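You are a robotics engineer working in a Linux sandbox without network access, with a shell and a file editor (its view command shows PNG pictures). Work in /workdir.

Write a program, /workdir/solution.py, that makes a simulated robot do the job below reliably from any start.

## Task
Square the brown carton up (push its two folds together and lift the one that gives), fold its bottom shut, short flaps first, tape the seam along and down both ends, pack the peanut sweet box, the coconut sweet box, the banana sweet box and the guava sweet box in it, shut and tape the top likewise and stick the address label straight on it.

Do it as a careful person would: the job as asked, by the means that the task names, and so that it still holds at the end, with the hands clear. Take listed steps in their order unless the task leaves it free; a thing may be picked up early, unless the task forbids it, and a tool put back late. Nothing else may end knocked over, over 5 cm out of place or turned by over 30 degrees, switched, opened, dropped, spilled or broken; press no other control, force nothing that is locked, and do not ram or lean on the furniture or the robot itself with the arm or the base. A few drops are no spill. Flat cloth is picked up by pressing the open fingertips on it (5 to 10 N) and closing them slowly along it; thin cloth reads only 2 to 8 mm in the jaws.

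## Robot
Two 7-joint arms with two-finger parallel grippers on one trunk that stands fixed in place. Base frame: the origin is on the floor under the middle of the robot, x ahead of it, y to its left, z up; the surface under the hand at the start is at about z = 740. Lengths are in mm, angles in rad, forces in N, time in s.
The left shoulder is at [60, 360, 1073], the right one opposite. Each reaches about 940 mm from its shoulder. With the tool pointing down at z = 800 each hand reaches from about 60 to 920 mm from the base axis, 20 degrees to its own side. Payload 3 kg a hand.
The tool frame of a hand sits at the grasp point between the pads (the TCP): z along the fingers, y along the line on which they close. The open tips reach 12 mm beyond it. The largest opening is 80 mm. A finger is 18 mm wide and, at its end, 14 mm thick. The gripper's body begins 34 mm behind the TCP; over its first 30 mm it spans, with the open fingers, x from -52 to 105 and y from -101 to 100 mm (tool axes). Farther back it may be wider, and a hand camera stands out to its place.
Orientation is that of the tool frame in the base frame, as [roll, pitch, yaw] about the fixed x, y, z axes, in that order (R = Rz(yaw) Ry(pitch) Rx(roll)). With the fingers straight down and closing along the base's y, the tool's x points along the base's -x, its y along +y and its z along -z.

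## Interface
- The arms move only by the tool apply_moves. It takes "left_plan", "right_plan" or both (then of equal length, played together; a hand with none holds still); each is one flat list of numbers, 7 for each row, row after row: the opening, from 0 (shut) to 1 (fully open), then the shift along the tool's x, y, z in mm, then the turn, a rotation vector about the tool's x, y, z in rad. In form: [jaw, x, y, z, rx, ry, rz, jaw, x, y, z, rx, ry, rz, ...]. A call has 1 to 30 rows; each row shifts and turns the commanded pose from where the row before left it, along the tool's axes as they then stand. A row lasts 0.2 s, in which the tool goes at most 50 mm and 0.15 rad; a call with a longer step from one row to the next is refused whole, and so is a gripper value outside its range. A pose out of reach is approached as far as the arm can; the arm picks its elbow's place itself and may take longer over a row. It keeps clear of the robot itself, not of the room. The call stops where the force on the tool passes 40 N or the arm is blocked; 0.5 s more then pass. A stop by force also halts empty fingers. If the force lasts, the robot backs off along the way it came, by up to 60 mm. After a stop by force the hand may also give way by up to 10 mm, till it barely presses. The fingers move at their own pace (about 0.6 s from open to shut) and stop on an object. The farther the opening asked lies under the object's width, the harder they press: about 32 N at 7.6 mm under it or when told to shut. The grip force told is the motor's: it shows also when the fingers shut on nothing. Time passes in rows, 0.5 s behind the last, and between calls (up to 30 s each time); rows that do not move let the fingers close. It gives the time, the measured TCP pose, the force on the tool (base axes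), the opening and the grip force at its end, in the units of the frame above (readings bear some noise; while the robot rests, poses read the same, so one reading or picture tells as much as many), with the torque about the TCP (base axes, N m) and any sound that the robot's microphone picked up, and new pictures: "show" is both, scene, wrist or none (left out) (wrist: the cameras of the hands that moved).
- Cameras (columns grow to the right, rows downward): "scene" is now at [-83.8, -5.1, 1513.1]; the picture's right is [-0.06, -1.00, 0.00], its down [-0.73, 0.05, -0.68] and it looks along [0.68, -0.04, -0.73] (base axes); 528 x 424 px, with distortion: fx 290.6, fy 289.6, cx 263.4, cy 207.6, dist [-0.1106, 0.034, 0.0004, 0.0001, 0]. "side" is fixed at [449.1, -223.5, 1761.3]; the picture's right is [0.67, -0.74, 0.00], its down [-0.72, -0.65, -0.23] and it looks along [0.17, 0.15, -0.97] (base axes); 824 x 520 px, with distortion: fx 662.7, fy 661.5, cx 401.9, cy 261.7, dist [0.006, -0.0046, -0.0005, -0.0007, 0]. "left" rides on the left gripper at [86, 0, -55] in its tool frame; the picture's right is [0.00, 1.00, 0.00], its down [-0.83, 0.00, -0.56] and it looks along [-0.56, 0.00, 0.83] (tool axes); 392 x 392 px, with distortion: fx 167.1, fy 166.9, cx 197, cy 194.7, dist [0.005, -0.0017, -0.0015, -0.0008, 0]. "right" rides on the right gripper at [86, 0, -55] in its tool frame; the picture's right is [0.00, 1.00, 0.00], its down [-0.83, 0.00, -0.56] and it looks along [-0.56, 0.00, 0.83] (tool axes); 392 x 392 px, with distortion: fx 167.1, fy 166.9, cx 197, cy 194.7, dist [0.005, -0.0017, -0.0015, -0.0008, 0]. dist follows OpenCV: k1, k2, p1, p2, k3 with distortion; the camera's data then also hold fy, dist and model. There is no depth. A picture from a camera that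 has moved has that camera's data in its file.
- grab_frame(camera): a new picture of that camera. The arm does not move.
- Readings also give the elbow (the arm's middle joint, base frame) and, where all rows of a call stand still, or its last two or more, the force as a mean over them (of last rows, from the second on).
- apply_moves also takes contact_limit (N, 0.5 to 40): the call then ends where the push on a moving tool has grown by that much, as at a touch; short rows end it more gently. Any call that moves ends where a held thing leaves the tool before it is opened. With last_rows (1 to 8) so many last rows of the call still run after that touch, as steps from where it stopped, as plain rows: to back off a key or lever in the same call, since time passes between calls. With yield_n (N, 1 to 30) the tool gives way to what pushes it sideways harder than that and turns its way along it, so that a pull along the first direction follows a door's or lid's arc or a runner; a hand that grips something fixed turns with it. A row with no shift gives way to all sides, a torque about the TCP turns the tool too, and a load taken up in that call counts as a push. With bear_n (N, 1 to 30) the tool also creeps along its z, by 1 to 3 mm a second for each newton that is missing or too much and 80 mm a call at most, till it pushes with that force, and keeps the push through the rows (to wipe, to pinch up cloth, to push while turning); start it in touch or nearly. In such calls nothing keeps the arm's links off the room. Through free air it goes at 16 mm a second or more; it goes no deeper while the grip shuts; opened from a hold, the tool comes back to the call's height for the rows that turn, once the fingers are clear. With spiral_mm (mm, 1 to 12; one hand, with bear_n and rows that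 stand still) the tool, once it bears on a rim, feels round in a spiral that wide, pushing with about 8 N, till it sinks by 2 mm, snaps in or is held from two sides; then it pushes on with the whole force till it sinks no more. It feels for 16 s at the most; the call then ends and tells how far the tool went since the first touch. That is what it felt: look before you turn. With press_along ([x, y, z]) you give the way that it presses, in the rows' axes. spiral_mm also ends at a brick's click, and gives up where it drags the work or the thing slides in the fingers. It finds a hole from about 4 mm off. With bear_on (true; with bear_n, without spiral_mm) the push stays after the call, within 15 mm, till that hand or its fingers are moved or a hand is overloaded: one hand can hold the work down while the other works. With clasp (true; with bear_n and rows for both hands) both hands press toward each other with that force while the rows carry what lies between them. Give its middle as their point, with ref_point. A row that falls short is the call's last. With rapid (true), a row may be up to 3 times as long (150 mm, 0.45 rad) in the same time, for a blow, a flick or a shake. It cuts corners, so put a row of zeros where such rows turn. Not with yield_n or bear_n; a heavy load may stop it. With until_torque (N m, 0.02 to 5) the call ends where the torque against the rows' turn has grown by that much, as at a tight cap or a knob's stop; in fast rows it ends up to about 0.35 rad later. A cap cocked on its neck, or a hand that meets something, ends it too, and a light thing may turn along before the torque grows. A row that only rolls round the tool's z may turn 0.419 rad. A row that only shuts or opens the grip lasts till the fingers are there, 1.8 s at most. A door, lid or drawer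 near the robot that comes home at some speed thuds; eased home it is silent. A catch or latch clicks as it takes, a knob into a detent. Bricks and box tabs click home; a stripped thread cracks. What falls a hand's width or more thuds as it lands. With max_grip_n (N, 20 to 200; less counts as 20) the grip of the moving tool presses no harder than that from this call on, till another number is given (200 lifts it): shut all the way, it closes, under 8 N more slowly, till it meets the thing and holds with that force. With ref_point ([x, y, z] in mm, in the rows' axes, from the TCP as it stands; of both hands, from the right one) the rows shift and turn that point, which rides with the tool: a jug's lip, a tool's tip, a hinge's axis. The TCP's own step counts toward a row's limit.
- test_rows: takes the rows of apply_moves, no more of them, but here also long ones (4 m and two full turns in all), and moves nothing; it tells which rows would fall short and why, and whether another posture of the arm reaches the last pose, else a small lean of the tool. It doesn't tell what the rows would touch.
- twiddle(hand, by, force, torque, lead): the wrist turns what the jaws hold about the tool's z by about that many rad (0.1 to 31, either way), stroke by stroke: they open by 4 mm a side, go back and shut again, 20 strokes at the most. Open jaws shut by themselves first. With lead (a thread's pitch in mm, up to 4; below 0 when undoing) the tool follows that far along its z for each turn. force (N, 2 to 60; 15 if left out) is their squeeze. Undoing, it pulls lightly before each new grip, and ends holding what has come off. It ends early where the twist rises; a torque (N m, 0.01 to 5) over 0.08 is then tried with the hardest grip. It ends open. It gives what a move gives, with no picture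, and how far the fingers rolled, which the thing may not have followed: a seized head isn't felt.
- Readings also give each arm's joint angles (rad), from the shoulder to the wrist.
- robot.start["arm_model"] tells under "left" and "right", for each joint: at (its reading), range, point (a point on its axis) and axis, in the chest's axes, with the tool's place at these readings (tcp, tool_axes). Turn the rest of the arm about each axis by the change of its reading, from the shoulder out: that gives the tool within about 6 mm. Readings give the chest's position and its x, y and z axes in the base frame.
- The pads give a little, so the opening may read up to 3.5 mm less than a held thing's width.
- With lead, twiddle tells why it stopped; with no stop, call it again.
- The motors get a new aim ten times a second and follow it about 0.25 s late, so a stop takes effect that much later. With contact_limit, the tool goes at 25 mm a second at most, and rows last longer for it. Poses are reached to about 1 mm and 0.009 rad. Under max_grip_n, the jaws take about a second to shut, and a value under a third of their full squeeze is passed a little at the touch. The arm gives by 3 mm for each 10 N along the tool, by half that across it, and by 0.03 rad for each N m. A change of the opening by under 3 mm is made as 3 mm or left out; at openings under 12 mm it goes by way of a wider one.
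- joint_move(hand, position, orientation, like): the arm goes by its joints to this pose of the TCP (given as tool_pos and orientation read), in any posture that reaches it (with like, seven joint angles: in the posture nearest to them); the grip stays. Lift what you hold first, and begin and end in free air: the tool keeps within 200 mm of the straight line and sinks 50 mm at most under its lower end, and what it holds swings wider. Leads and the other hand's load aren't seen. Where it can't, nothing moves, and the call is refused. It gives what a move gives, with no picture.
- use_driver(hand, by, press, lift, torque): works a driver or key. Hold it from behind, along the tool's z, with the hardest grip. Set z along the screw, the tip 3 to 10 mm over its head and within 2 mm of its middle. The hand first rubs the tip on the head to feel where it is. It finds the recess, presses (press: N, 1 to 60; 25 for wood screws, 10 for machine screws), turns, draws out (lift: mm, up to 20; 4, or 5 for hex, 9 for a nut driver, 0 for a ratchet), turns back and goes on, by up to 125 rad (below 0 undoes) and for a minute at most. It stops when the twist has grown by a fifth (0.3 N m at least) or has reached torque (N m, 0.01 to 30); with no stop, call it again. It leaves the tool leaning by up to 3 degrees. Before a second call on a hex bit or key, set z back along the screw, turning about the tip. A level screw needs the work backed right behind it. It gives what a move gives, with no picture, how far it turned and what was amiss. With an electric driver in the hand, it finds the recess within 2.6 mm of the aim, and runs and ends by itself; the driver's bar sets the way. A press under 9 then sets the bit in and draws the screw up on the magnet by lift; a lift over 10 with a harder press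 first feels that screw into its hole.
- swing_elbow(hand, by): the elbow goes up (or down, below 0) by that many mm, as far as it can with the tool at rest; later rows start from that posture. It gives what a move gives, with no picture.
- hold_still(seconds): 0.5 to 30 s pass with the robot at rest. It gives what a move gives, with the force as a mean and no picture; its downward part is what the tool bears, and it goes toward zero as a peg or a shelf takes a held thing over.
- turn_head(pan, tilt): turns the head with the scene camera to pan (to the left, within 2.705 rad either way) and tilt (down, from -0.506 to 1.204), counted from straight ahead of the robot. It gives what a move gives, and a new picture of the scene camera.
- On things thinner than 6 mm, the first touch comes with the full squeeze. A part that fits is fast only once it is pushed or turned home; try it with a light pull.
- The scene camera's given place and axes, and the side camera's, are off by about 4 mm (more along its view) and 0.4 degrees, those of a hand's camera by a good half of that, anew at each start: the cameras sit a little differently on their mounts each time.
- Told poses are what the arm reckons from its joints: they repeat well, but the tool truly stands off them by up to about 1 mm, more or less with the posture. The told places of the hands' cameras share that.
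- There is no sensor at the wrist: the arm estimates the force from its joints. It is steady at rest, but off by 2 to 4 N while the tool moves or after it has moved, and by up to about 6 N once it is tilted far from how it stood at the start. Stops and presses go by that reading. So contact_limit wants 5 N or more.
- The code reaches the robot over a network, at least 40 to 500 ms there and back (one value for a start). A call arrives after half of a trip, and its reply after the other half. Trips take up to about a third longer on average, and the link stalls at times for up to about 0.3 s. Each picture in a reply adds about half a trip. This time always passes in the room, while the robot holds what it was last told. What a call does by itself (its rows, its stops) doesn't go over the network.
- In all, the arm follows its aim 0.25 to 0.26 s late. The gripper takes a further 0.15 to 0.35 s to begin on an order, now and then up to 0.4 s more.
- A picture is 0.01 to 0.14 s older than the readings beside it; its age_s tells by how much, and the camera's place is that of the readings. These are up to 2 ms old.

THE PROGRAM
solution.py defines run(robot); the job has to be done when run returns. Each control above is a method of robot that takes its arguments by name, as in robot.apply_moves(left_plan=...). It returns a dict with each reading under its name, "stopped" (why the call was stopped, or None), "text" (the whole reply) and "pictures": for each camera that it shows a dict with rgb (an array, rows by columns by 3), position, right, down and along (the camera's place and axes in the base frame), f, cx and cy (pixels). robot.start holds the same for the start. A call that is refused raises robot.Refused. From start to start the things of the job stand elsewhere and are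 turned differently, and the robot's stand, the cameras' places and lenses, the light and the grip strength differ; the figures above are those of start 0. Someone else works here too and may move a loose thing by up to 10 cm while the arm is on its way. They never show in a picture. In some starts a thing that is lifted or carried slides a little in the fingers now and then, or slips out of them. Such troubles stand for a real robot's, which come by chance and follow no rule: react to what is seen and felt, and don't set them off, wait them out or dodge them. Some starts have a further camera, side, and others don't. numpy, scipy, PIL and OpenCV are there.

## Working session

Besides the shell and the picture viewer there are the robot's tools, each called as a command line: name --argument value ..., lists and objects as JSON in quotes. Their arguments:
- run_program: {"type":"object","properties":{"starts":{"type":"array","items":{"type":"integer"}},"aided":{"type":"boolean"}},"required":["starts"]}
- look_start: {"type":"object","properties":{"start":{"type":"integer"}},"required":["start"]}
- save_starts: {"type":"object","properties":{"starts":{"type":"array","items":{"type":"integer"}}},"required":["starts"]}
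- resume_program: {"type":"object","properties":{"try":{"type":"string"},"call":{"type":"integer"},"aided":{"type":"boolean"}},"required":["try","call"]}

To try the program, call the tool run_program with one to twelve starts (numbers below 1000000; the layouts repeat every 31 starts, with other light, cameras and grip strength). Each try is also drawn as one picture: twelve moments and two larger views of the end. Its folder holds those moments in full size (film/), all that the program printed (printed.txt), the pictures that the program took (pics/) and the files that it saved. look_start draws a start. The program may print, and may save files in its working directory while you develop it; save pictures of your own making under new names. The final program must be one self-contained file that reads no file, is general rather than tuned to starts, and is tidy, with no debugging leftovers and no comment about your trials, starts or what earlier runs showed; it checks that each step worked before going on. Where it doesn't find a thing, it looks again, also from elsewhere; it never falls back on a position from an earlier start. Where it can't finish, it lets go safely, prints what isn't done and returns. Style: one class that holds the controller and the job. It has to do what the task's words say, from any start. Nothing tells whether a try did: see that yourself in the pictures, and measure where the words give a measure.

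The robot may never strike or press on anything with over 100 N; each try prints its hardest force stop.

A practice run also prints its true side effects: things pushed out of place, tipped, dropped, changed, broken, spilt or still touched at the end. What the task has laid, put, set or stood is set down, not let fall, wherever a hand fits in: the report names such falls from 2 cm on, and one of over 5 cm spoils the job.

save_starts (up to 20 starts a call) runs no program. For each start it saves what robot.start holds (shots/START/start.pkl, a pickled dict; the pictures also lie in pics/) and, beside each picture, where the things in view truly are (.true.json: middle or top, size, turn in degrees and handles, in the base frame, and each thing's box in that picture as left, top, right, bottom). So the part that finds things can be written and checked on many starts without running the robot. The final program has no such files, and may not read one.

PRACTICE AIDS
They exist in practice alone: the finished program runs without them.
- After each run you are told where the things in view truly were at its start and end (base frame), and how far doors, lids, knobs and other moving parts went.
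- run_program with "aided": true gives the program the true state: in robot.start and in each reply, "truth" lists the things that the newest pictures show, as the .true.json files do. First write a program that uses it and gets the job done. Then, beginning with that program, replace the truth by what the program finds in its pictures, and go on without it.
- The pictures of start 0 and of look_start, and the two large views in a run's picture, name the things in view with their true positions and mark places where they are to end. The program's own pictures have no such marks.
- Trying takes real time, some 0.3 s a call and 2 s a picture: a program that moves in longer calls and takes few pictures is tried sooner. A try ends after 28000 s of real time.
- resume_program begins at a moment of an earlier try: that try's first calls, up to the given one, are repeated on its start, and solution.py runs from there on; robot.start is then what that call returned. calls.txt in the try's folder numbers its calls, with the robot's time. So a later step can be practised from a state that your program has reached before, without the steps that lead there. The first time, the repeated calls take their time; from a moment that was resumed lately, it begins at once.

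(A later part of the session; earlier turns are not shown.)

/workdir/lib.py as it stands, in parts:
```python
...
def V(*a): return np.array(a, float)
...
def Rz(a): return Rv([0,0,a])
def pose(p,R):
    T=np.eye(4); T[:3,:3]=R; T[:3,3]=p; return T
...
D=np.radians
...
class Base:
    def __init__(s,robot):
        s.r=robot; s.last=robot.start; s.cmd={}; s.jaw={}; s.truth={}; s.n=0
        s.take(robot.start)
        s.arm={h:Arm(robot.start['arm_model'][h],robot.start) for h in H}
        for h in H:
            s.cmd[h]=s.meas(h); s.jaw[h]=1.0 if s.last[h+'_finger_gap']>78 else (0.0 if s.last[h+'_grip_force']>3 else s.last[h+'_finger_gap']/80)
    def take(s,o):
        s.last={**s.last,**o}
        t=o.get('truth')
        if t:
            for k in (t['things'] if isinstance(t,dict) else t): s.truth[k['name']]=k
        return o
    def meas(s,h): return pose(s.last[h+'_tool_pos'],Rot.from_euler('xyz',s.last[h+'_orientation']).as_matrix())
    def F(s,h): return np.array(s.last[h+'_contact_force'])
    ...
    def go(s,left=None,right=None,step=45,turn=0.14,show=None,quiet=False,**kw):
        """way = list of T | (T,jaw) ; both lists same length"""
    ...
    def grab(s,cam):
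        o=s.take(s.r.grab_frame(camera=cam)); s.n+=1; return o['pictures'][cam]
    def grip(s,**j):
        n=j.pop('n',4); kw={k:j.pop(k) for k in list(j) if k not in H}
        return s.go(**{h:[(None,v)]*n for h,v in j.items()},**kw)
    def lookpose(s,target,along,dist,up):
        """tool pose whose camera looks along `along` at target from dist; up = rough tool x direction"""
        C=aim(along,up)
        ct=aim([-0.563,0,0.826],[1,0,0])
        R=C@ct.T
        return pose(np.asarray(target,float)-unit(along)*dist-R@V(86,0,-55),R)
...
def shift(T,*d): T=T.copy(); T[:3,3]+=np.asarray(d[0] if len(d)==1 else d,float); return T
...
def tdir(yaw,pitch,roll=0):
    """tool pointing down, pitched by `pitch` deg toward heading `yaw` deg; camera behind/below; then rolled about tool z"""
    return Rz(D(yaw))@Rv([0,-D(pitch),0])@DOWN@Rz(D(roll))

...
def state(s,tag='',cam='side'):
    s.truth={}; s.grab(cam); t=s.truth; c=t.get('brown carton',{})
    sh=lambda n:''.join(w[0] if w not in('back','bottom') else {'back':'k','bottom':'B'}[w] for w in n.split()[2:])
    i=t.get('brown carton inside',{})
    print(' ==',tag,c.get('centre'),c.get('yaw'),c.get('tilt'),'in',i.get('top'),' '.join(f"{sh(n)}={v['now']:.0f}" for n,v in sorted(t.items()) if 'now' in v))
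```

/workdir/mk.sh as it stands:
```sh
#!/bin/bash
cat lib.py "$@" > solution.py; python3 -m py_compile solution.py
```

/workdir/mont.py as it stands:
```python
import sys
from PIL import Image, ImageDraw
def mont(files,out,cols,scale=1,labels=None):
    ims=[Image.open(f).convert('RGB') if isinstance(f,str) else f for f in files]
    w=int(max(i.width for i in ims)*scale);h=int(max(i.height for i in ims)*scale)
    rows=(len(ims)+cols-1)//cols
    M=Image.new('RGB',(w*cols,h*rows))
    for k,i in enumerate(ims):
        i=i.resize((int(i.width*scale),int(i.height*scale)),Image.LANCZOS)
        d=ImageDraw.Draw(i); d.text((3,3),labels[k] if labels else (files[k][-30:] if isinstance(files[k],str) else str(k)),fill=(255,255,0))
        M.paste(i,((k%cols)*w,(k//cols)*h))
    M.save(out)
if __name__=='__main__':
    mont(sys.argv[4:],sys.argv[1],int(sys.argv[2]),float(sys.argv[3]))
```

run_program --starts '[22]' --aided true

```text
start 22: the program ran to its end; ended at 44 s after 27 calls; force stops 2, the hardest at 52 N; side effects: none; picture: runs/006_start22/film.png
truly, at the start (base frame, mm): brown carton middle [556.0, -105.0, 742.0], turned -90.0 degrees; peanut sweet box middle [448.0, 73.0, 759.0], turned -55.0 degrees; brown carton inside top [512.0, -105.0, 818.0], turned -90.0 degrees; coconut sweet box middle [478.0, 246.0, 757.0], turned -126.0 degrees; banana sweet box middle [556.0, 143.0, 755.0], turned -169.0 degrees; guava sweet box middle [770.0, 1.0, 758.0], turned 15.0 degrees; address label middle [713.0, 110.0, 815.0], turned -90.0 degrees; brown carton back top flap middle [644.0, -256.0, 751.0], turned to 0.0 degrees (shut 90.0, open 0.0); brown carton back wall middle [555.0, -255.0, 751.0], turned to 178.0 degrees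 (shut 90.0, open 0.0); label feeder middle [746.0, 110.0, 777.0], turned -90.0 degrees; brown carton back bottom flap middle [466.0, -255.0, 751.0], turned to 0.0 degrees (shut 90.0, open 0.0); brown carton front top flap middle [645.0, -106.0, 742.0], turned to 0.0 degrees (shut 90.0, open 0.0); brown carton left top flap middle [641.0, -76.0, 748.0], turned to 0.0 degrees (shut 90.0, open 0.0); brown carton left wall middle [556.0, -75.0, 748.0], turned to 2.0 degrees (shut 90.0, open 0.0); brown carton front bottom flap middle [467.0, -105.0, 742.0], turned to 0.0 degrees (shut 90.0, open 0.0); red tape gun middle [614.0, -566.0, 769.0], turned 10.0 degrees
truly, at the end (base frame, mm): brown carton middle [557.0, -142.0, 742.0], turned -91.0 degrees; peanut sweet box middle [448.0, 73.0, 759.0], turned -55.0 degrees; brown carton inside top [513.0, -141.0, 819.0], turned -91.0 degrees; coconut sweet box middle [478.0, 246.0, 757.0], turned -126.0 degrees; banana sweet box middle [556.0, 143.0, 755.0], turned -169.0 degrees; guava sweet box middle [770.0, 1.0, 758.0], turned 15.0 degrees; address label middle [713.0, 110.0, 815.0], turned -90.0 degrees; brown carton left wall middle [558.0, -112.0, 748.0], turned to 2.0 degrees (shut 90.0, open 0.0); brown carton right wall middle [554.0, -322.0, 744.0], turned to 2.0 degrees (shut 90.0, open 0.0); brown carton left top flap middle [643.0, -113.0, 748.0], turned to 0.3 degrees (shut 90.0, open 0.0); brown carton left bottom flap middle [473.0, -111.0, 748.0], turned to 0.2 degrees (shut 90.0, open 0.0); brown carton back wall middle [555.0, -292.0, 751.0], turned to 178.0 degrees (shut 90.0, open 0.0); brown carton right top flap middle [639.0, -323.0, 744.0], turned to -0.0 degrees (shut 90.0, open 0.0); brown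 carton right bottom flap middle [469.0, -321.0, 744.0], turned to 0.0 degrees (shut 90.0, open 0.0); brown carton front top flap middle [646.0, -143.0, 742.0], turned to 0.0 degrees (shut 90.0, open 0.0); brown carton front bottom flap middle [468.0, -141.0, 742.0], turned to -0.0 degrees (shut 90.0, open 0.0)
truly, parts that move: brown carton back top flap turns from 90 (shut) to 0 (open) degrees: 0 at the start, 0 to 0.4 on the way, 0.4 at the end; brown carton back wall turns from 90 (shut) to 0 (open) degrees: 178 at the start, 177.9 to 178 on the way, 178 at the end; brown carton back bottom flap turns from 90 (shut) to 0 (open) degrees: 0 at the start, 0 to 0.4 on the way, 0.4 at the end; brown carton front top flap turns from 90 (shut) to 0 (open) degrees: 0 at the start, 0 to 0 on the way, 0 at the end; brown carton left top flap turns from 90 (shut) to 0 (open) degrees: 0 at the start, 0 to 0.3 on the way, 0.3 at the end; brown carton left wall turns from 90 (shut) to 0 (open) degrees: 2 at the start, 2 to 2 on the way, 2 at the end; brown carton front bottom flap turns from 90 (shut) to 0 (open) degrees: 0 at the start, 0 to 0.1 on the way, -0 at the end; brown carton left bottom flap turns from 90 (shut) to 0 (open) degrees: 0 at the start, 0 to 0.2 on the way, 0.2 at the end
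0.3 -1.6  0.1] rot=0.2 F=[-0.1 -4.2 -0.7] gap=60.1 g=0.1 q=[-0.15  0.52  0.01  2.35 -0.03  0.28 -1.68]
 == pressed [556.0, -163.0, 742.0] -90.0 0 in [512.0, -163.0, 818.0] kBf=0 ktf=0 kw=178 fBf=0 ftf=0 lBf=0 ltf=0 lw=2
  #11 t=13 r p=[ 555.6 -424.5  789.1] err=[-0.4 -1.9 -0.2] rot=0.2 F=[ 0.6 -5.8 -0.8] gap=60.1 g=0.1 q=[-0.15  0.42  0.02  2.38 -0.03  0.35 -1.67]
 == 20 [556.0, -162.0, 752.0] -90.0 6 in [512.0, -155.0, 828.0] kBf=0 ktf=0 kw=178 fBf=0 ftf=0 lBf=0 ltf=0 lw=2
  #13 t=15 r p=[ 556.5 -417.8  813.6] err=[ 0.5 -5.9  0.6] rot=0.4 F=[ -0.6 -13.5   0.6] gap=60.1 g=0.1 q=[-0.14  0.35  0.02  2.39 -0.04  0.4  -1.66]
 == 30 [557.0, -158.0, 759.0] -90.0 10 in [512.0, -146.0, 835.0] kBf=0 ktf=0 kw=178 fBf=0 ftf=0 lBf=0 ltf=0 lw=2
  #15 t=16 r p=[ 556.3 -402.2  848.3] err=[  0.3 -13.7   4.2] rot=0.7 F=[  1.2 -34.7   7.4] gap=60.1 g=0.0 q=[-0.12  0.26  0.03  2.4  -0.04  0.48 -1.62]
 == 45 [557.0, -149.0, 770.0] -90.0 15 in [512.0, -129.0, 844.0] kBf=0 ktf=0 kw=178 fBf=0 ftf=0 lBf=0 ltf=0 lw=2
   STOPPED stopped in row 3 (right hand): the force on the tool passed its limit at 46 N (the readings are from after the stop); the commanded pose is now the measured one
  #17 t=18 r p=[ 557.4 -401.   851.9] err=[0. 0. 0.] rot=0.0 F=[ 0.2 -4.4 -0.3] gap=60.1 g=0.1 q=[-0.12  0.25  0.03  2.4  -0.05  0.5  -1.61]
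 == 60 [557.0, -147.0, 770.0] -90.0 15 in [512.0, -127.0, 844.0] kBf=0 ktf=0 kw=178 fBf=0 ftf=0 lBf=0 ltf=0 lw=2
   STOPPED stopped in row 5 (right hand): the force on the tool passed its limit at 52 N (the readings are from after the stop); the commanded pose is now the measured one
  #19 t=19 r p=[ 557.3 -380.2  871. ] err=[0. 0. 0.] rot=0.0 F=[ 1.3  2.2 -0.5] gap=60.1 g=0.2 q=[-0.09  0.2   0.05  2.41 -0.06  0.53 -1.56]
 == back [557.0, -142.0, 742.0] -91.0 0 in [513.0, -141.0, 819.0] kBf=0 ktf=0 kw=178 fBf=-0 ftf=0 lBf=0 ltf=0 lw=2
  #22 t=28 r p=[ 556.5 -284.5  888.3] err=[ 0.5 -1.5  0.3] rot=0.3 F=[ 0.3  1.3 -1. ] gap=60.1 g=0.0 q=[ 0.    0.17  0.15  2.39 -0.04  0.58 -1.38]
 == 90 [557.0, -142.0, 742.0] -91.0 0 in [513.0, -141.0, 819.0] kBf=0 ktf=0 kw=178 fBf=-0 ftf=0 lBf=0 ltf=0 lw=2
  #24 t=34 r p=[ 555.7 -413.9  813.1] err=[-0.3 -2.   0.1] rot=0.3 F=[-0.5  1.7  1. ] gap=60.1 g=0.1 q=[-0.17  0.35  0.05  2.39 -0.04  0.4  -1.64]
 == back [557.0, -142.0, 742.0] -91.0 0 in [513.0, -141.0, 819.0] kBf=0 ktf=0 kw=178 fBf=-0 ftf=0 lBf=0 ltf=0 lw=2
 == later [557.0, -142.0, 742.0] -91.0 0 in [513.0, -141.0, 819.0] kBf=0 ktf=0 kw=178 fBf=-0 ftf=0 lBf=0 ltf=0 lw=2
```

```bash
cd /workdir; sed -i "s/={v\['now'\]:.0f}/={v['now']:.1f}/" lib.py; cat > exp/e5.py <<'E'

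def run(robot):
    s=Base(robot)
    C=pose([556,-105,740],Rz(D(-90)))
    P=lambda *a:(C@V(*a,1))[:3]
    def tip(x,z,hd,pitch):
        R=tdir(-90+hd,pitch); return pose(P(x,0,z+max(0,18*np.sin(D(pitch))))-R@V(-9,0,12),R)
    L=lambda x,p=0,z=1:tip(x,z,0,p)
    Rr=lambda x,p=0,z=1:tip(x,z,180,p)
    q=dict(quiet=True)
    s.go(left=[(shift(L(-120),0,0,120),.75),shift(L(-120),0,0,20)],right=[(shift(Rr(335,2),0,0,120),.75),shift(Rr(335,2),0,0,20)],**q)
    s.go(left=[L(-120),L(-45)],right=[Rr(335)]*2,step=12,**q)
    C=shift(C,0,-61,0)
    for p,z in((0,1),(15,1),(-15,1),(0,6)):
        s.go(left=L(-112,p,z),right=Rr(266,p,z),step=5,**q)
        for b in (4,8,10,12,14):
            o=s.go(left=L(-110+b,p,z),right=Rr(260-b,p,z),step=2,**q)
            print(p,z,b,s.F('left'),s.F('right'),np.round(s.last['left_tool_pos'][1]-s.last['right_tool_pos'][1],1))
            if o['stopped'] or abs(s.F('left')[1])>30: break
        state(s,'pressed')
        s.grab('right')
        s.go(left=L(-112,p,z),right=Rr(266,p,z),step=5,**q)
E
./mk.sh exp/e5.py
```

```text
(no output)
```

run_program --starts '[22]' --aided true

```text
start 22: the program ran to its end; ended at 37 s after 38 calls; force stops 0; side effects: parcel left is still touched; picture: runs/007_start22/film.png
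truly, at the start (base frame, mm): brown carton middle [556.0, -105.0, 742.0], turned -90.0 degrees; peanut sweet box middle [448.0, 73.0, 759.0], turned -55.0 degrees; brown carton inside top [512.0, -105.0, 818.0], turned -90.0 degrees; coconut sweet box middle [478.0, 246.0, 757.0], turned -126.0 degrees; banana sweet box middle [556.0, 143.0, 755.0], turned -169.0 degrees; guava sweet box middle [770.0, 1.0, 758.0], turned 15.0 degrees; address label middle [713.0, 110.0, 815.0], turned -90.0 degrees; brown carton back top flap middle [644.0, -256.0, 751.0], turned to 0.0 degrees (shut 90.0, open 0.0); brown carton back wall middle [555.0, -255.0, 751.0], turned to 178.0 degrees (shut 90.0, open 0.0); label feeder middle [746.0, 110.0, 777.0], turned -90.0 degrees; brown carton back bottom flap middle [466.0, -255.0, 751.0], turned to 0.0 degrees (shut 90.0, open 0.0); brown carton front top flap middle [645.0, -106.0, 742.0], turned to 0.0 degrees (shut 90.0, open 0.0); brown carton left top flap middle [641.0, -76.0, 748.0], turned to 0.0 degrees (shut 90.0, open 0.0); brown carton left wall middle [556.0, -75.0, 748.0], turned to 2.0 degrees (shut 90.0, open 0.0); brown carton front bottom flap middle [467.0, -105.0, 742.0], turned to 0.0 degrees (shut 90.0, open 0.0); red tape gun middle [614.0, -566.0, 769.0], turned 10.0 degrees
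truly, at the end (base frame, mm): brown carton middle [555.0, -148.0, 742.0], turned -90.0 degrees; peanut sweet box middle [448.0, 73.0, 759.0], turned -55.0 degrees; brown carton inside top [510.0, -148.0, 818.0], turned -90.0 degrees; coconut sweet box middle [478.0, 246.0, 757.0], turned -126.0 degrees; banana sweet box middle [556.0, 143.0, 755.0], turned -169.0 degrees; guava sweet box middle [770.0, 1.0, 758.0], turned 15.0 degrees; address label middle [713.0, 110.0, 815.0], turned -90.0 degrees; brown carton left wall middle [555.0, -118.0, 748.0], turned to 2.0 degrees (shut 90.0, open 0.0); brown carton left top flap middle [640.0, -118.0, 748.0], turned to 0.0 degrees (shut 90.0, open 0.0); brown carton left bottom flap middle [470.0, -117.0, 748.0], turned to 0.0 degrees (shut 90.0, open 0.0); brown carton right wall middle [553.0, -328.0, 744.0], turned to 2.0 degrees (shut 90.0, open 0.0); brown carton front top flap middle [643.0, -148.0, 742.0], turned to 0.0 degrees (shut 90.0, open 0.0); brown carton front bottom flap middle [466.0, -147.0, 742.0], turned to 0.0 degrees (shut 90.0, open 0.0); brown carton right top flap middle [638.0, -328.0, 744.0], turned to -0.0 degrees (shut 90.0, open 0.0); red tape gun middle [614.0, -566.0, 769.0], turned 10.0 degrees; brown carton back wall middle [554.0, -298.0, 751.0], turned to 178.0 degrees (shut 90.0, open 0.0)
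truly, parts that move: brown carton back top flap turns from 90 (shut) to 0 (open) degrees: 0 at the start, 0 to 0 on the way, 0 at the end; brown carton back wall turns from 90 (shut) to 0 (open) degrees: 178 at the start, 178 to 178 on the way, 178 at the end; brown carton back bottom flap turns from 90 (shut) to 0 (open) degrees: 0 at the start, 0 to 0 on the way, 0 at the end; brown carton front top flap turns from 90 (shut) to 0 (open) degrees: 0 at the start, 0 to 0 on the way, 0 at the end; brown carton left top flap turns from 90 (shut) to 0 (open) degrees: 0 at the start, 0 to 0 on the way, 0 at the end; brown carton left wall turns from 90 (shut) to 0 (open) degrees: 2 at the start, 2 to 2 on the way, 2 at the end; brown carton front bottom flap turns from 90 (shut) to 0 (open) degrees: 0 at the start, 0 to 0 on the way, 0 at the end; brown carton left bottom flap turns from 90 (shut) to 0 (open) degrees: 0 at the start, 0 to 0 on the way, 0 at the end
0 1 4 [-0.4 -0.6 -1.7] [ 0.   0.1 -0.8] 380.0
0 1 8 [0.1 6.2 0.4] [ 0.1 -6.2 -1. ] 377.5
0 1 10 [-1.7 12.1  1.7] [ -0.1 -11.9  -0.9] 377.3
0 1 12 [-2.3 14.9  2.4] [ -0.1 -14.7  -0.4] 377.1
0 1 14 [-2.  18.5  3.1] [ -0.3 -20.2  -0.3] 377.3
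 == pressed [558.0, -166.0, 742.0] -90.0 0 in [513.0, -166.0, 819.0] kBf=0.0 ktf=0.0 kw=178.0 fBf=0.0 ftf=0.0 lBf=0.0 ltf=0.0 lw=2.0
15 1 4 [ 1.5  0.5 -1.4] [ 0.6 -0.4 -1.2] 385.8
15 1 8 [ 0.9  7.4 -0.8] [ 0.3 -5.9 -0.5] 382.7
15 1 10 [ 0.3 10.5 -1. ] [  0.4 -10.5  -0.3] 382.5
15 1 12 [ 0.6 14.1 -0.7] [  0.3 -13.7  -0.2] 382.3
15 1 14 [ 0.1 18.4 -0.3] [  0.5 -17.9   0. ] 382.2
 == pressed [557.0, -166.0, 742.0] -90.0 0 in [512.0, -166.0, 819.0] ktf=0.0 kw=178.0 fBf=0.0 lBf=0.0 ltf=0.0 lw=2.0 rBf=-0.0 rtf=-0.0 rw=2.0
-15 1 4 [-0.3  0.7  0.2] [-0.3 -0.6  0.7] 375.0
-15 1 8 [0.  8.8 1.7] [ 0.  -8.9  0.7] 374.6
-15 1 10 [-2.3 13.5  3.8] [  0.  -13.4   1. ] 374.5
-15 1 12 [-2.2 17.7  4.6] [  0.7 -18.1   0.7] 374.4
-15 1 14 [-3.7 22.5  5.8] [  0.6 -22.4   0.7] 374.0
 == pressed [557.0, -165.0, 742.0] -91.0 0 in [513.0, -165.0, 819.0] kw=178.0 fBf=0.0 ftf=0.0 lBf=0.0 ltf=0.0 lw=2.0 rBf=-0.0 rtf=-0.0 rw=2.0
0 6 4 [ 0.2 -0.2 -0.6] [ 0.6 -0.8 -1.5] 380.5
0 6 8 [0.6 4.1 0.3] [ 0.3 -5.1 -0.5] 377.0
0 6 10 [0.2 8.2 1.2] [  0.3 -10.   -1.3] 376.7
0 6 12 [0.5 0.9 2.4] [-0.4 -0.8 -0.9] 364.4
0 6 14 [0.1 3.6 4.8] [-0.7 -4.4 -0.5] 363.7
 == pressed [555.0, -159.0, 742.0] -90.0 0 in [511.0, -159.0, 818.0] kw=178.0 fBf=0.0 ftf=0.0 lBf=0.0 ltf=0.0 lw=2.0 rBf=-0.0 rtf=-0.0 rw=2.0
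```

```bash
cd /workdir; d=$(ls -d runs/* | tail -1); python3 mont.py v/a.png 2 1.8 $(ls $d/pics/*_right.png | grep -v 000_|sort | head -2)
```

```text
(no output)
```

View /workdir/v/a.png

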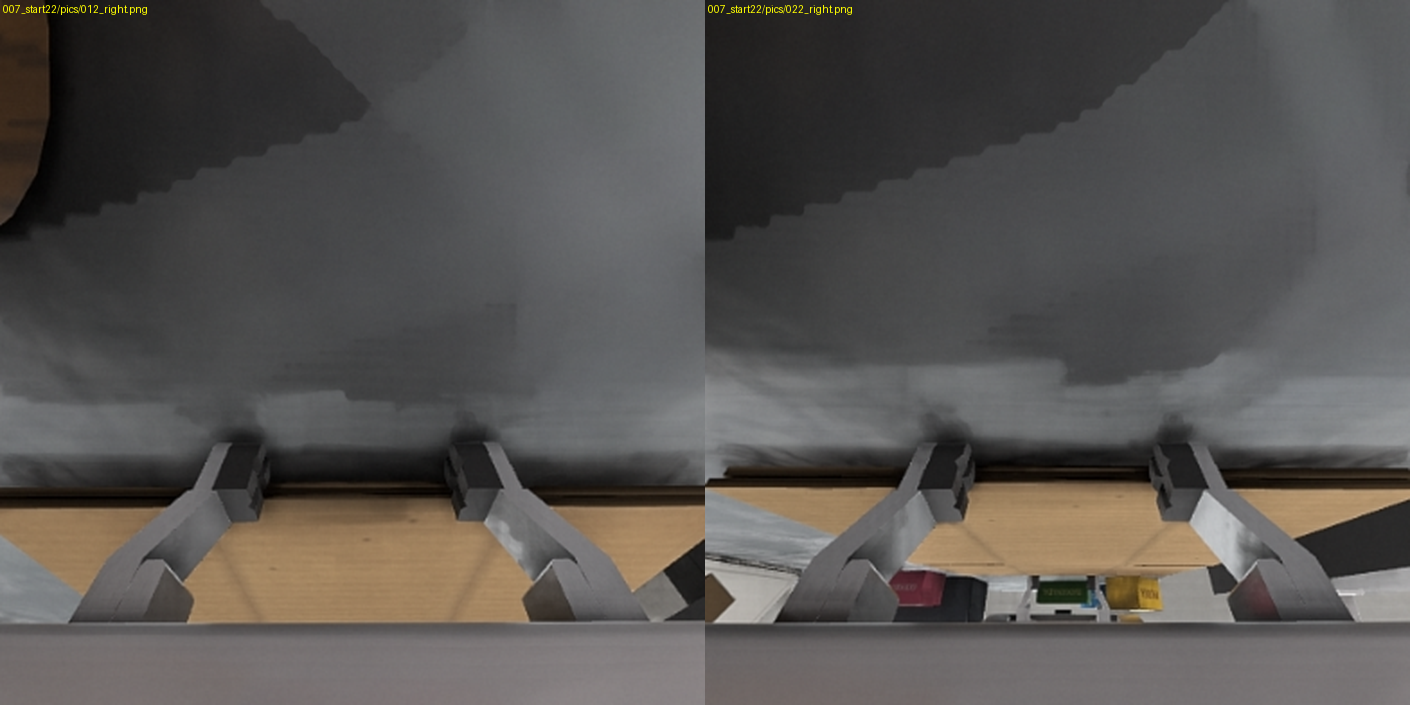

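```bash
cd /workdir
cat >> lib.py <<'E'
def brief(s,cam='side'):
    s.truth={}; s.grab(cam); t=s.truth; c=t.get('brown carton',{})
    w=[v['now'] if 'back' not in n else 180-v['now'] for n,v in t.items() if n.endswith('wall')]
    return f"th={np.mean(w):.1f} tilt={c.get('tilt')} Fl={s.F('left')} Fr={s.F('right')}",np.mean(w)
E
cat > exp/e5.py <<'E'

def run(robot):
    s=Base(robot)
    C=pose([556,-105,740],Rz(D(-90)))
    P=lambda *a:(C@V(*a,1))[:3]
    def tip(x,z,hd,pitch):
        R=tdir(-90+hd,pitch); return pose(P(x,0,z+max(0,18*np.sin(D(pitch))))-R@V(-9,0,12),R)
    L=lambda x,p=0,z=1:tip(x,z,0,p)
    Rr=lambda x,p=0,z=1:tip(x,z,180,p)
    q=dict(quiet=True)
    s.go(left=[(shift(L(-120),0,0,120),.75),shift(L(-120),0,0,20)],right=[(shift(Rr(335,2),0,0,120),.75),shift(Rr(335,2),0,0,20)],**q)
    s.go(left=[L(-120),L(-45)],right=[Rr(335)]*2,step=12,**q)
    C=shift(C,0,-61,0)
    for pl,pr,who in((0,0,'r'),(-15,-15,'r'),(8,-15,'r'),(8,15,'r'),(0,0,'l'),(8,-15,'l')):
        s.go(left=L(-112,pl),right=Rr(264,pr),step=5,**q)
        b=14
        for k in range(3):
            o=s.go(left=L(-105+b,pl,.5),right=Rr(255-b,pr),step=2,**q)
            b+=(33-abs(s.F('left')[1]))*.5
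        print(pl,pr,who,round(b),brief(s)[0])
        for z in(4,10,20):
            o=s.go(left=L(-105+b,pl,.5+z*(who=='l')),right=Rr(255-b,pr,1+z*(who=='r')),step=2,**q)
            m,th=brief(s);print('   ',z,m)
        if th>4: return
        s.go(left=L(-105+b,pl,.5),right=Rr(255-b,pr),step=3,**q)
        s.go(left=L(-112,pl),right=Rr(264,pr),step=5,**q)
E
./mk.sh exp/e5.py
```

```text
(no output)
```

run_program --starts '[22]' --aided true

```text
start 22: the program ran to its end; ended at 16 s after 13 calls; force stops 0; side effects: parcel is still touched; parcel right is still touched; parcel left is still touched; picture: runs/008_start22/film.png
truly, at the start (base frame, mm): brown carton middle [556.0, -105.0, 742.0], turned -90.0 degrees; peanut sweet box middle [448.0, 73.0, 759.0], turned -55.0 degrees; brown carton inside top [512.0, -105.0, 818.0], turned -90.0 degrees; coconut sweet box middle [478.0, 246.0, 757.0], turned -126.0 degrees; banana sweet box middle [556.0, 143.0, 755.0], turned -169.0 degrees; guava sweet box middle [770.0, 1.0, 758.0], turned 15.0 degrees; address label middle [713.0, 110.0, 815.0], turned -90.0 degrees; brown carton back top flap middle [644.0, -256.0, 751.0], turned to 0.0 degrees (shut 90.0, open 0.0); brown carton back wall middle [555.0, -255.0, 751.0], turned to 178.0 degrees (shut 90.0, open 0.0); label feeder middle [746.0, 110.0, 777.0], turned -90.0 degrees; brown carton back bottom flap middle [466.0, -255.0, 751.0], turned to 0.0 degrees (shut 90.0, open 0.0); brown carton front top flap middle [645.0, -106.0, 742.0], turned to 0.0 degrees (shut 90.0, open 0.0); brown carton left top flap middle [641.0, -76.0, 748.0], turned to 0.0 degrees (shut 90.0, open 0.0); brown carton left wall middle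 [556.0, -75.0, 748.0], turned to 2.0 degrees (shut 90.0, open 0.0); brown carton front bottom flap middle [467.0, -105.0, 742.0], turned to 0.0 degrees (shut 90.0, open 0.0); red tape gun middle [614.0, -566.0, 769.0], turned 10.0 degrees
truly, at the end (base frame, mm): brown carton middle [559.0, -166.0, 742.0], turned -90.0 degrees; peanut sweet box middle [448.0, 73.0, 759.0], turned -55.0 degrees; brown carton inside top [515.0, -166.0, 818.0], turned -90.0 degrees; coconut sweet box middle [478.0, 246.0, 757.0], turned -126.0 degrees; banana sweet box middle [556.0, 143.0, 755.0], turned -169.0 degrees; guava sweet box middle [770.0, 1.0, 758.0], turned 15.0 degrees; address label middle [713.0, 110.0, 815.0], turned -90.0 degrees; brown carton left wall middle [560.0, -135.0, 760.0], turned to 10.8 degrees (shut 90.0, open 0.0); brown carton right wall middle [558.0, -346.0, 756.0], turned to 10.8 degrees (shut 90.0, open 0.0); brown carton back wall middle [558.0, -314.0, 774.0], turned to 169.2 degrees (shut 90.0, open 0.0); brown carton left bottom flap middle [475.0, -134.0, 760.0], turned to 0.0 degrees (shut 90.0, open 0.0); brown carton left top flap middle [645.0, -135.0, 760.0], turned to 0.0 degrees (shut 90.0, open 0.0); brown carton right bottom flap middle [473.0, -345.0, 756.0], turned to -0.0 degrees (shut 90.0, open 0.0); brown carton right top flap middle [643.0, -346.0, 756.0], turned to -0.0 degrees (shut 90.0, open 0.0); brown carton back bottom flap middle [470.0, -313.0, 774.0], turned to 0.0 degrees (shut 90.0, open 0.0); brown carton front bottom flap middle [471.0, -166.0, 742.0], turned to 0.0 degrees (shut 90.0, open 0.0)
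truly, parts that move: brown carton back top flap turns from 90 (shut) to 0 (open) degrees: 0 at the start, 0 to 0 on the way, 0 at the end; brown carton back wall turns from 90 (shut) to 0 (open) degrees: 178 at the start, 169.2 to 178 on the way, 169.2 at the end; brown carton back bottom flap turns from 90 (shut) to 0 (open) degrees: 0 at the start, 0 to 0 on the way, 0 at the end; brown carton front top flap turns from 90 (shut) to 0 (open) degrees: 0 at the start, 0 to 0 on the way, 0 at the end; brown carton left top flap turns from 90 (shut) to 0 (open) degrees: 0 at the start, 0 to 0 on the way, 0 at the end; brown carton left wall turns from 90 (shut) to 0 (open) degrees: 2 at the start, 2 to 10.8 on the way, 10.8 at the end; brown carton front bottom flap turns from 90 (shut) to 0 (open) degrees: 0 at the start, 0 to 0 on the way, 0 at the end; brown carton left bottom flap turns from 90 (shut) to 0 (open) degrees: 0 at the start, 0 to 0 on the way, 0 at the end
0 0 r 15 th=2.2 tilt=0 Fl=[-3.9 32.7  6.9] Fr=[ -0.1 -33.9  -0.4]
    4 th=3.8 tilt=0 Fl=[-3.4 33.   8.5] Fr=[  1.1 -34.1  -0.5]
    10 th=6.4 tilt=0 Fl=[-2.1 32.6  7.5] Fr=[ -0.1 -33.5   0.8]
    20 th=10.8 tilt=0 Fl=[-2.2 32.7  7.2] Fr=[  0.  -29.1   2.4]
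```

```bash
cd /workdir
cat > exp/e6.py <<'E'

def run(robot):
    s=Base(robot)
    C=pose([557,-166,740],Rz(D(-90)))
    P=lambda *a:(C@V(*a,1))[:3]
    def tip(x,z,hd,pitch):
        R=tdir(-90+hd,pitch); return pose(P(x,0,z+max(0,18*np.sin(D(pitch))))-R@V(-9,0,12),R)
    L=lambda x,p=0,z=1:tip(x,z,0,p)
    Rr=lambda x,p=0,z=1:tip(x,z,180,p)
    q=dict(quiet=True)
    s.jaw={h:.75 for h in H}
    def arc(th,b=0):
        th=D(th); return Rr(105+150*np.cos(th)+3.5*np.sin(th)-b,0,max(1,150*np.sin(th)-6))
    s.go(left=[L(-97),L(-101,8),L(-103,15)],right=[arc(15,8),arc(20,4),arc(25,2)],step=3,**q); print(25,brief(s)[0])
    def to(a,b):
        s.go(right=[arc(t,1) for t in np.linspace(a,b,int(abs(b-a)/4)+1)],step=12,**q); print(b,brief(s)[0])
    to(25,45);to(45,15);to(15,70);to(70,20);to(20,90);to(90,30)
    s.take(robot.hold_still(seconds=10));print('wait',brief(s)[0])
    to(30,90);s.grab('right');s.grab('left');s.grab('scene');to(90,100);to(100,110);to(110,40)
E
./mk.sh exp/e6.py
```

```text
(no output)
```

resume_program --try "008_start22" --call 13 --aided true

```text
start 22: the program ran to its end; ended at 60 s after 27 calls; force stops 1, the hardest at 46 N; side effects: none; picture: runs/009_start22/film.png
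truly, at the start (base frame, mm): brown carton middle [556.0, -105.0, 742.0], turned -90.0 degrees; peanut sweet box middle [448.0, 73.0, 759.0], turned -55.0 degrees; brown carton inside top [512.0, -105.0, 818.0], turned -90.0 degrees; coconut sweet box middle [478.0, 246.0, 757.0], turned -126.0 degrees; banana sweet box middle [556.0, 143.0, 755.0], turned -169.0 degrees; guava sweet box middle [770.0, 1.0, 758.0], turned 15.0 degrees; address label middle [713.0, 110.0, 815.0], turned -90.0 degrees; brown carton back top flap middle [644.0, -256.0, 751.0], turned to 0.0 degrees (shut 90.0, open 0.0); brown carton back wall middle [555.0, -255.0, 751.0], turned to 178.0 degrees (shut 90.0, open 0.0); label feeder middle [746.0, 110.0, 777.0], turned -90.0 degrees; brown carton back bottom flap middle [466.0, -255.0, 751.0], turned to 0.0 degrees (shut 90.0, open 0.0); brown carton front top flap middle [645.0, -106.0, 742.0], turned to 0.0 degrees (shut 90.0, open 0.0); brown carton left top flap middle [641.0, -76.0, 748.0], turned to 0.0 degrees (shut 90.0, open 0.0); brown carton left wall middle [556.0, -75.0, 748.0], turned to 2.0 degrees (shut 90.0, open 0.0); brown carton front bottom flap middle [467.0, -105.0, 742.0], turned to 0.0 degrees (shut 90.0, open 0.0); red tape gun middle [614.0, -566.0, 769.0], turned 10.0 degrees
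truly, at the end (base frame, mm): brown carton middle [559.0, -167.0, 742.0], turned -90.0 degrees; peanut sweet box middle [448.0, 73.0, 759.0], turned -55.0 degrees; brown carton inside top [514.0, -167.0, 819.0], turned -90.0 degrees; coconut sweet box middle [478.0, 246.0, 757.0], turned -126.0 degrees; banana sweet box middle [556.0, 143.0, 755.0], turned -169.0 degrees; guava sweet box middle [770.0, 1.0, 758.0], turned 15.0 degrees; address label middle [713.0, 110.0, 815.0], turned -90.0 degrees; brown carton left wall middle [559.0, -137.0, 748.0], turned to 2.0 degrees (shut 90.0, open 0.0); brown carton right wall middle [558.0, -348.0, 744.0], turned to 2.0 degrees (shut 90.0, open 0.0); brown carton left top flap middle [644.0, -137.0, 748.0], turned to 0.0 degrees (shut 90.0, open 0.0); brown carton left bottom flap middle [474.0, -137.0, 748.0], turned to 0.0 degrees (shut 90.0, open 0.0); brown carton back wall middle [558.0, -317.0, 751.0], turned to 178.0 degrees (shut 90.0, open 0.0); brown carton right bottom flap middle [473.0, -347.0, 744.0], turned to -0.1 degrees (shut 90.0, open 0.0); brown carton right top flap middle [643.0, -348.0, 744.0], turned to -0.1 degrees (shut 90.0, open 0.0); brown carton front top flap middle [647.0, -168.0, 742.0], turned to 0.0 degrees (shut 90.0, open 0.0); brown carton front bottom flap middle [470.0, -167.0, 742.0], turned to -0.0 degrees (shut 90.0, open 0.0)
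truly, parts that move: brown carton back top flap turns from 90 (shut) to 0 (open) degrees: 0 at the start, 0 to 0.1 on the way, 0.1 at the end; brown carton back wall turns from 90 (shut) to 0 (open) degrees: 178 at the start, 169.2 to 178 on the way, 178 at the end; brown carton back bottom flap turns from 90 (shut) to 0 (open) degrees: 0 at the start, 0 to 0.1 on the way, 0.1 at the end; brown carton front top flap turns from 90 (shut) to 0 (open) degrees: 0 at the start, 0 to 0 on the way, 0 at the end; brown carton left top flap turns from 90 (shut) to 0 (open) degrees: 0 at the start, 0 to 0 on the way, 0 at the end; brown carton left wall turns from 90 (shut) to 0 (open) degrees: 2 at the start, 2 to 10.8 on the way, 2 at the end; brown carton front bottom flap turns from 90 (shut) to 0 (open) degrees: 0 at the start, 0 to 0 on the way, -0 at the end; brown carton left bottom flap turns from 90 (shut) to 0 (open) degrees: 0 at the start, 0 to 0 on the way, 0 at the end
   STOPPED stopped in row 4 (left hand): the force on the tool passed its limit at 46 N (the readings are from after the stop); the commanded pose is now the measured one
25 th=2.0 tilt=0 Fl=[-0.8  1.  -0.5] Fr=[-0.1  0.7 -0.5]
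45 th=2.0 tilt=0 Fl=[-1.2  0.7  0. ] Fr=[ 0.7 -0.7 -1.1]
15 th=2.0 tilt=0 Fl=[-0.9  0.9  0.4] Fr=[-0.9  0.5  0. ]
70 th=2.0 tilt=0 Fl=[-0.7  1.  -0.7] Fr=[ 0.2  0.  -0.8]
20 th=2.0 tilt=0 Fl=[-0.7  1.1 -0.9] Fr=[-0.7 -0.4 -0.1]
90 th=2.0 tilt=0 Fl=[-0.1  0.3 -0.9] Fr=[-0.4  1.2  0.6]
30 th=2.0 tilt=0 Fl=[-0.2  0.4 -0.6] Fr=[ 0.5 -0.5 -0.8]
wait th=2.0 tilt=0 Fl=[-0.3  0.3 -0.7] Fr=[ 0.4 -0.6 -1. ]
90 th=2.0 tilt=0 Fl=[-0.3  0.3 -0.7] Fr=[ 0.6  0.3 -0.6]
100 th=2.0 tilt=0 Fl=[-0.3  0.3 -1. ] Fr=[ 0.3  0.9 -0.9]
110 th=2.0 tilt=0 Fl=[-0.3 -0.1 -0.7] Fr=[ 1.2  0.  -0.8]
40 th=2.0 tilt=0 Fl=[-0.3 -0.2 -0.6] Fr=[-0.2  0.8  0. ]
```

```bash
cd /workdir; python3 - <<'E'
s=open('lib.py').read()
s=s.replace("""    def take(s,o):
        s.last={**s.last,**o}
""","""        if robot.start['t']>0:
            import glob
            for f in sorted(glob.glob('/workdir/runs/*/ck.pkl'))[::-1]:
                ck=pickle.load(open(f,'rb')); key=(robot.start['t'],tuple(robot.start['left_tool_pos']),tuple(robot.start['right_tool_pos']))
                if key in ck: s.cmd,s.jaw,s.mem,s.arm=ck[key]; print('restored',f); break
            else: print('NO CHECKPOINT')
    def take(s,o):
        s.last={**s.last,**o}
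        if s.cmd and '/runs/' in os.getcwd():
            s.ck[(s.last['t'],tuple(s.last['left_tool_pos']),tuple(s.last['right_tool_pos']))]=({h:s.meas(h) for h in H} if o.get('stopped') else dict(s.cmd),dict(s.jaw),dict(s.mem),s.arm)
            pickle.dump(s.ck,open('ck.pkl','wb'))
""")
s=s.replace("s.truth={}; s.n=0","s.truth={}; s.n=0; s.ck={}; s.mem={}")
s=s.replace("s.cmd,s.jaw,s.mem,s.arm=ck[key]","s.cmd,s.jaw,s.mem=ck[key]").replace(",dict(s.mem),s.arm)",",dict(s.mem))")
open('lib.py','w').write(s)
E
cat > exp/e6.py <<'E'

def run(robot):
    s=Base(robot)
    C=pose([556,-105,740],Rz(D(-90)))
    P=lambda *a:(C@V(*a,1))[:3]
    def tip(x,z,hd,pitch):
        R=tdir(-90+hd,pitch); return pose(P(x,0,z+max(0,18*np.sin(D(pitch))))-R@V(-9,0,12),R)
    L=lambda x,p=0,z=1:tip(x,z,0,p)
    Rr=lambda x,p=0,z=1:tip(x,z,180,p)
    q=dict(quiet=True)
    s.go(left=[(shift(L(-120),0,0,120),.75),shift(L(-120),0,0,20)],right=[(shift(Rr(335,2),0,0,120),.75),shift(Rr(335,2),0,0,20)],**q)
    s.go(left=[L(-120),L(-45)],right=[Rr(335)]*2,step=12,**q)
    C=shift(C,0,-61,0)
    s.go(left=L(-112),right=Rr(264),step=5,**q)
    s.go(left=L(-90,0,.5),right=Rr(240),step=2,**q)
    def arc(th,b=0):
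        th=D(th); return Rr(105+150*np.cos(th)+3.5*np.sin(th)-b,0,max(1,150*np.sin(th)-6))
    s.go(right=[arc(5,15),arc(10,12)],step=2,**q); print(10,brief(s)[0])
    s.go(left=[L(-97),L(-101,8),L(-103,15)],right=[arc(15,8),arc(20,4),arc(25,2)],step=3,**q); print(25,brief(s)[0])
    def to(a,b):
        s.go(right=[arc(t,1) for t in np.linspace(a,b,int(abs(b-a)/4)+1)],step=12,**q); print(b,brief(s)[0])
    to(25,45);to(45,15);to(15,70);to(70,20);to(20,90);to(90,30)
    s.take(robot.hold_still(seconds=10));print('wait',brief(s)[0])
    to(30,90);s.grab('right');s.grab('left');s.grab('scene');to(90,100);to(100,110);to(110,40)
E
./mk.sh exp/e6.py
```

```text
(no output)
```

run_program --starts '[22]' --aided true

```text
start 22: the program ran to its end; ended at 58 s after 33 calls; force stops 3, the hardest at 47 N; side effects: parcel right is still touched; parcel back is still touched; picture: runs/010_start22/film.png
truly, at the start (base frame, mm): brown carton middle [556.0, -105.0, 742.0], turned -90.0 degrees; peanut sweet box middle [448.0, 73.0, 759.0], turned -55.0 degrees; brown carton inside top [512.0, -105.0, 818.0], turned -90.0 degrees; coconut sweet box middle [478.0, 246.0, 757.0], turned -126.0 degrees; banana sweet box middle [556.0, 143.0, 755.0], turned -169.0 degrees; guava sweet box middle [770.0, 1.0, 758.0], turned 15.0 degrees; address label middle [713.0, 110.0, 815.0], turned -90.0 degrees; brown carton back top flap middle [644.0, -256.0, 751.0], turned to 0.0 degrees (shut 90.0, open 0.0); brown carton back wall middle [555.0, -255.0, 751.0], turned to 178.0 degrees (shut 90.0, open 0.0); label feeder middle [746.0, 110.0, 777.0], turned -90.0 degrees; brown carton back bottom flap middle [466.0, -255.0, 751.0], turned to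 0.0 degrees (shut 90.0, open 0.0); brown carton front top flap middle [645.0, -106.0, 742.0], turned to 0.0 degrees (shut 90.0, open 0.0); brown carton left top flap middle [641.0, -76.0, 748.0], turned to 0.0 degrees (shut 90.0, open 0.0); brown carton left wall middle [556.0, -75.0, 748.0], turned to 2.0 degrees (shut 90.0, open 0.0); brown carton front bottom flap middle [467.0, -105.0, 742.0], turned to 0.0 degrees (shut 90.0, open 0.0); red tape gun middle [614.0, -566.0, 769.0], turned 10.0 degrees
truly, at the end (base frame, mm): brown carton middle [560.0, -198.0, 742.0], turned -89.0 degrees; peanut sweet box middle [448.0, 73.0, 759.0], turned -55.0 degrees; coconut sweet box middle [478.0, 246.0, 757.0], turned -126.0 degrees; banana sweet box middle [556.0, 143.0, 755.0], turned -169.0 degrees; guava sweet box middle [770.0, 1.0, 758.0], turned 15.0 degrees; address label middle [713.0, 110.0, 815.0], turned -90.0 degrees; brown carton left wall middle [559.0, -98.0, 819.0], turned to 84.8 degrees (shut 90.0, open 0.0); brown carton right wall middle [561.0, -312.0, 818.0], turned to 84.8 degrees (shut 90.0, open 0.0); brown carton back wall middle [560.0, -212.0, 895.0], turned to 95.2 degrees (shut 90.0, open 0.0); brown carton left top flap middle [644.0, -97.0, 819.0], turned to -0.0 degrees (shut 90.0, open 0.0); brown carton right bottom flap middle [477.0, -313.0, 818.0], turned to 0.1 degrees (shut 90.0, open 0.0); brown carton right top flap middle [646.0, -311.0, 818.0], turned to 0.1 degrees (shut 90.0, open 0.0); brown carton left bottom flap middle [474.0, -99.0, 819.0], turned to -0.0 degrees (shut 90.0, open 0.0); brown carton back bottom flap middle [472.0, -213.0, 895.0], turned to 0.0 degrees (shut 90.0, open 0.0); brown carton back top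 flap middle [649.0, -211.0, 895.0], turned to 0.1 degrees (shut 90.0, open 0.0); brown carton front top flap middle [649.0, -197.0, 742.0], turned to 0.1 degrees (shut 90.0, open 0.0)
truly, parts that move: brown carton back top flap turns from 90 (shut) to 0 (open) degrees: 0 at the start, 0 to 0.1 on the way, 0.1 at the end; brown carton back wall turns from 90 (shut) to 0 (open) degrees: 178 at the start, 57.5 to 178 on the way, 95.2 at the end; brown carton back bottom flap turns from 90 (shut) to 0 (open) degrees: 0 at the start, 0 to 0 on the way, 0 at the end; brown carton front top flap turns from 90 (shut) to 0 (open) degrees: 0 at the start, 0 to 0.1 on the way, 0.1 at the end; brown carton left top flap turns from 90 (shut) to 0 (open) degrees: 0 at the start, 0 to 0 on the way, -0 at the end; brown carton left wall turns from 90 (shut) to 0 (open) degrees: 2 at the start, 2 to 122.5 on the way, 84.8 at the end; brown carton front bottom flap turns from 90 (shut) to 0 (open) degrees: 0 at the start, 0 to 0.2 on the way, 0.2 at the end; brown carton left bottom flap turns from 90 (shut) to 0 (open) degrees: 0 at the start, 0 to 0 on the way, -0 at the end
10 th=10.5 tilt=0 Fl=[-1.9 29.2  7.1] Fr=[  0.2 -27.2   1.1]
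25 th=20.6 tilt=2 Fl=[ 2.5  3.7 -3.4] Fr=[ 0.6 -4.7 -0.7]
45 th=45.1 tilt=0 Fl=[ 1.7  2.3 -2.5] Fr=[ 0.  -2.7 -0.8]
15 th=16.9 tilt=1 Fl=[ 1.3  1.6 -1. ] Fr=[ 0.2 -2.6  1. ]
70 th=72.4 tilt=0 Fl=[0.5 6.  0.5] Fr=[ 0.5 -6.   1.2]
20 th=22.5 tilt=0 Fl=[0.6 1.3 1.6] Fr=[ 0.3  1.6 -0.7]
90 th=111.0 tilt=0 Fl=[ 2.1  4.8 -2.4] Fr=[-0.1 -6.4  0.4]
   STOPPED stopped in row 8 (right hand): the force on the tool passed its limit at 47 N (the readings are from after the stop); the commanded pose is now the measured one
30 th=76.1 tilt=0 Fl=[ 1.6 -0.5 -0.9] Fr=[ 0.6 -1.  -0.7]
wait th=76.1 tilt=0 Fl=[ 1.   0.  -0.6] Fr=[-0.5 -0.4 -1. ]
90 th=111.2 tilt=0 Fl=[ 0.9  6.7 -1.8] Fr=[-0.1 -5.4  0.2]
100 th=122.1 tilt=1 Fl=[-0.6 22.4 -0.9] Fr=[  0.6 -22.7  -0.9]
   STOPPED stopped in row 5 (right hand): the force on the tool passed its limit at 45 N (the readings are from after the stop); the commanded pose is now the measured one
110 th=122.5 tilt=0 Fl=[ 2.7 10.  -0.3] Fr=[ -2.2 -14.2  -0.8]
   STOPPED stopped in row 14 (right hand): the force on the tool passed its limit at 46 N (the readings are from after the stop); the commanded pose is now the measured one
40 th=84.7 tilt=0 Fl=[ 0.  -0.9  1. ] Fr=[-0.2 -0.6  2.5]
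```

```bash
cd /workdir
cat > exp/e7.py <<'E'

def run(robot):
    s=Base(robot)
    q=dict(quiet=True)
    T=pose([520,-120,1000],tdir(0,0))
    s.go(right=T,left=s.lookpose([490,-120,1060],[0,-1,0],260,[0,0,-1]),**q)
    out=[]
    for yaw,j in((0,1),(90,1),(-90,0),(45,0)):
        s.go(right=(pose(T[:3,3],tdir(yaw,0)),j),**q); s.grip(right=j,**q)
        out.append((s.meas('right'),s.grab('left')))
    pickle.dump(out,open('hand.pkl','wb'))
E
./mk.sh exp/e7.py; python3 dry.py 22; rm -f hand.pkl
```

```text
(no output)
```

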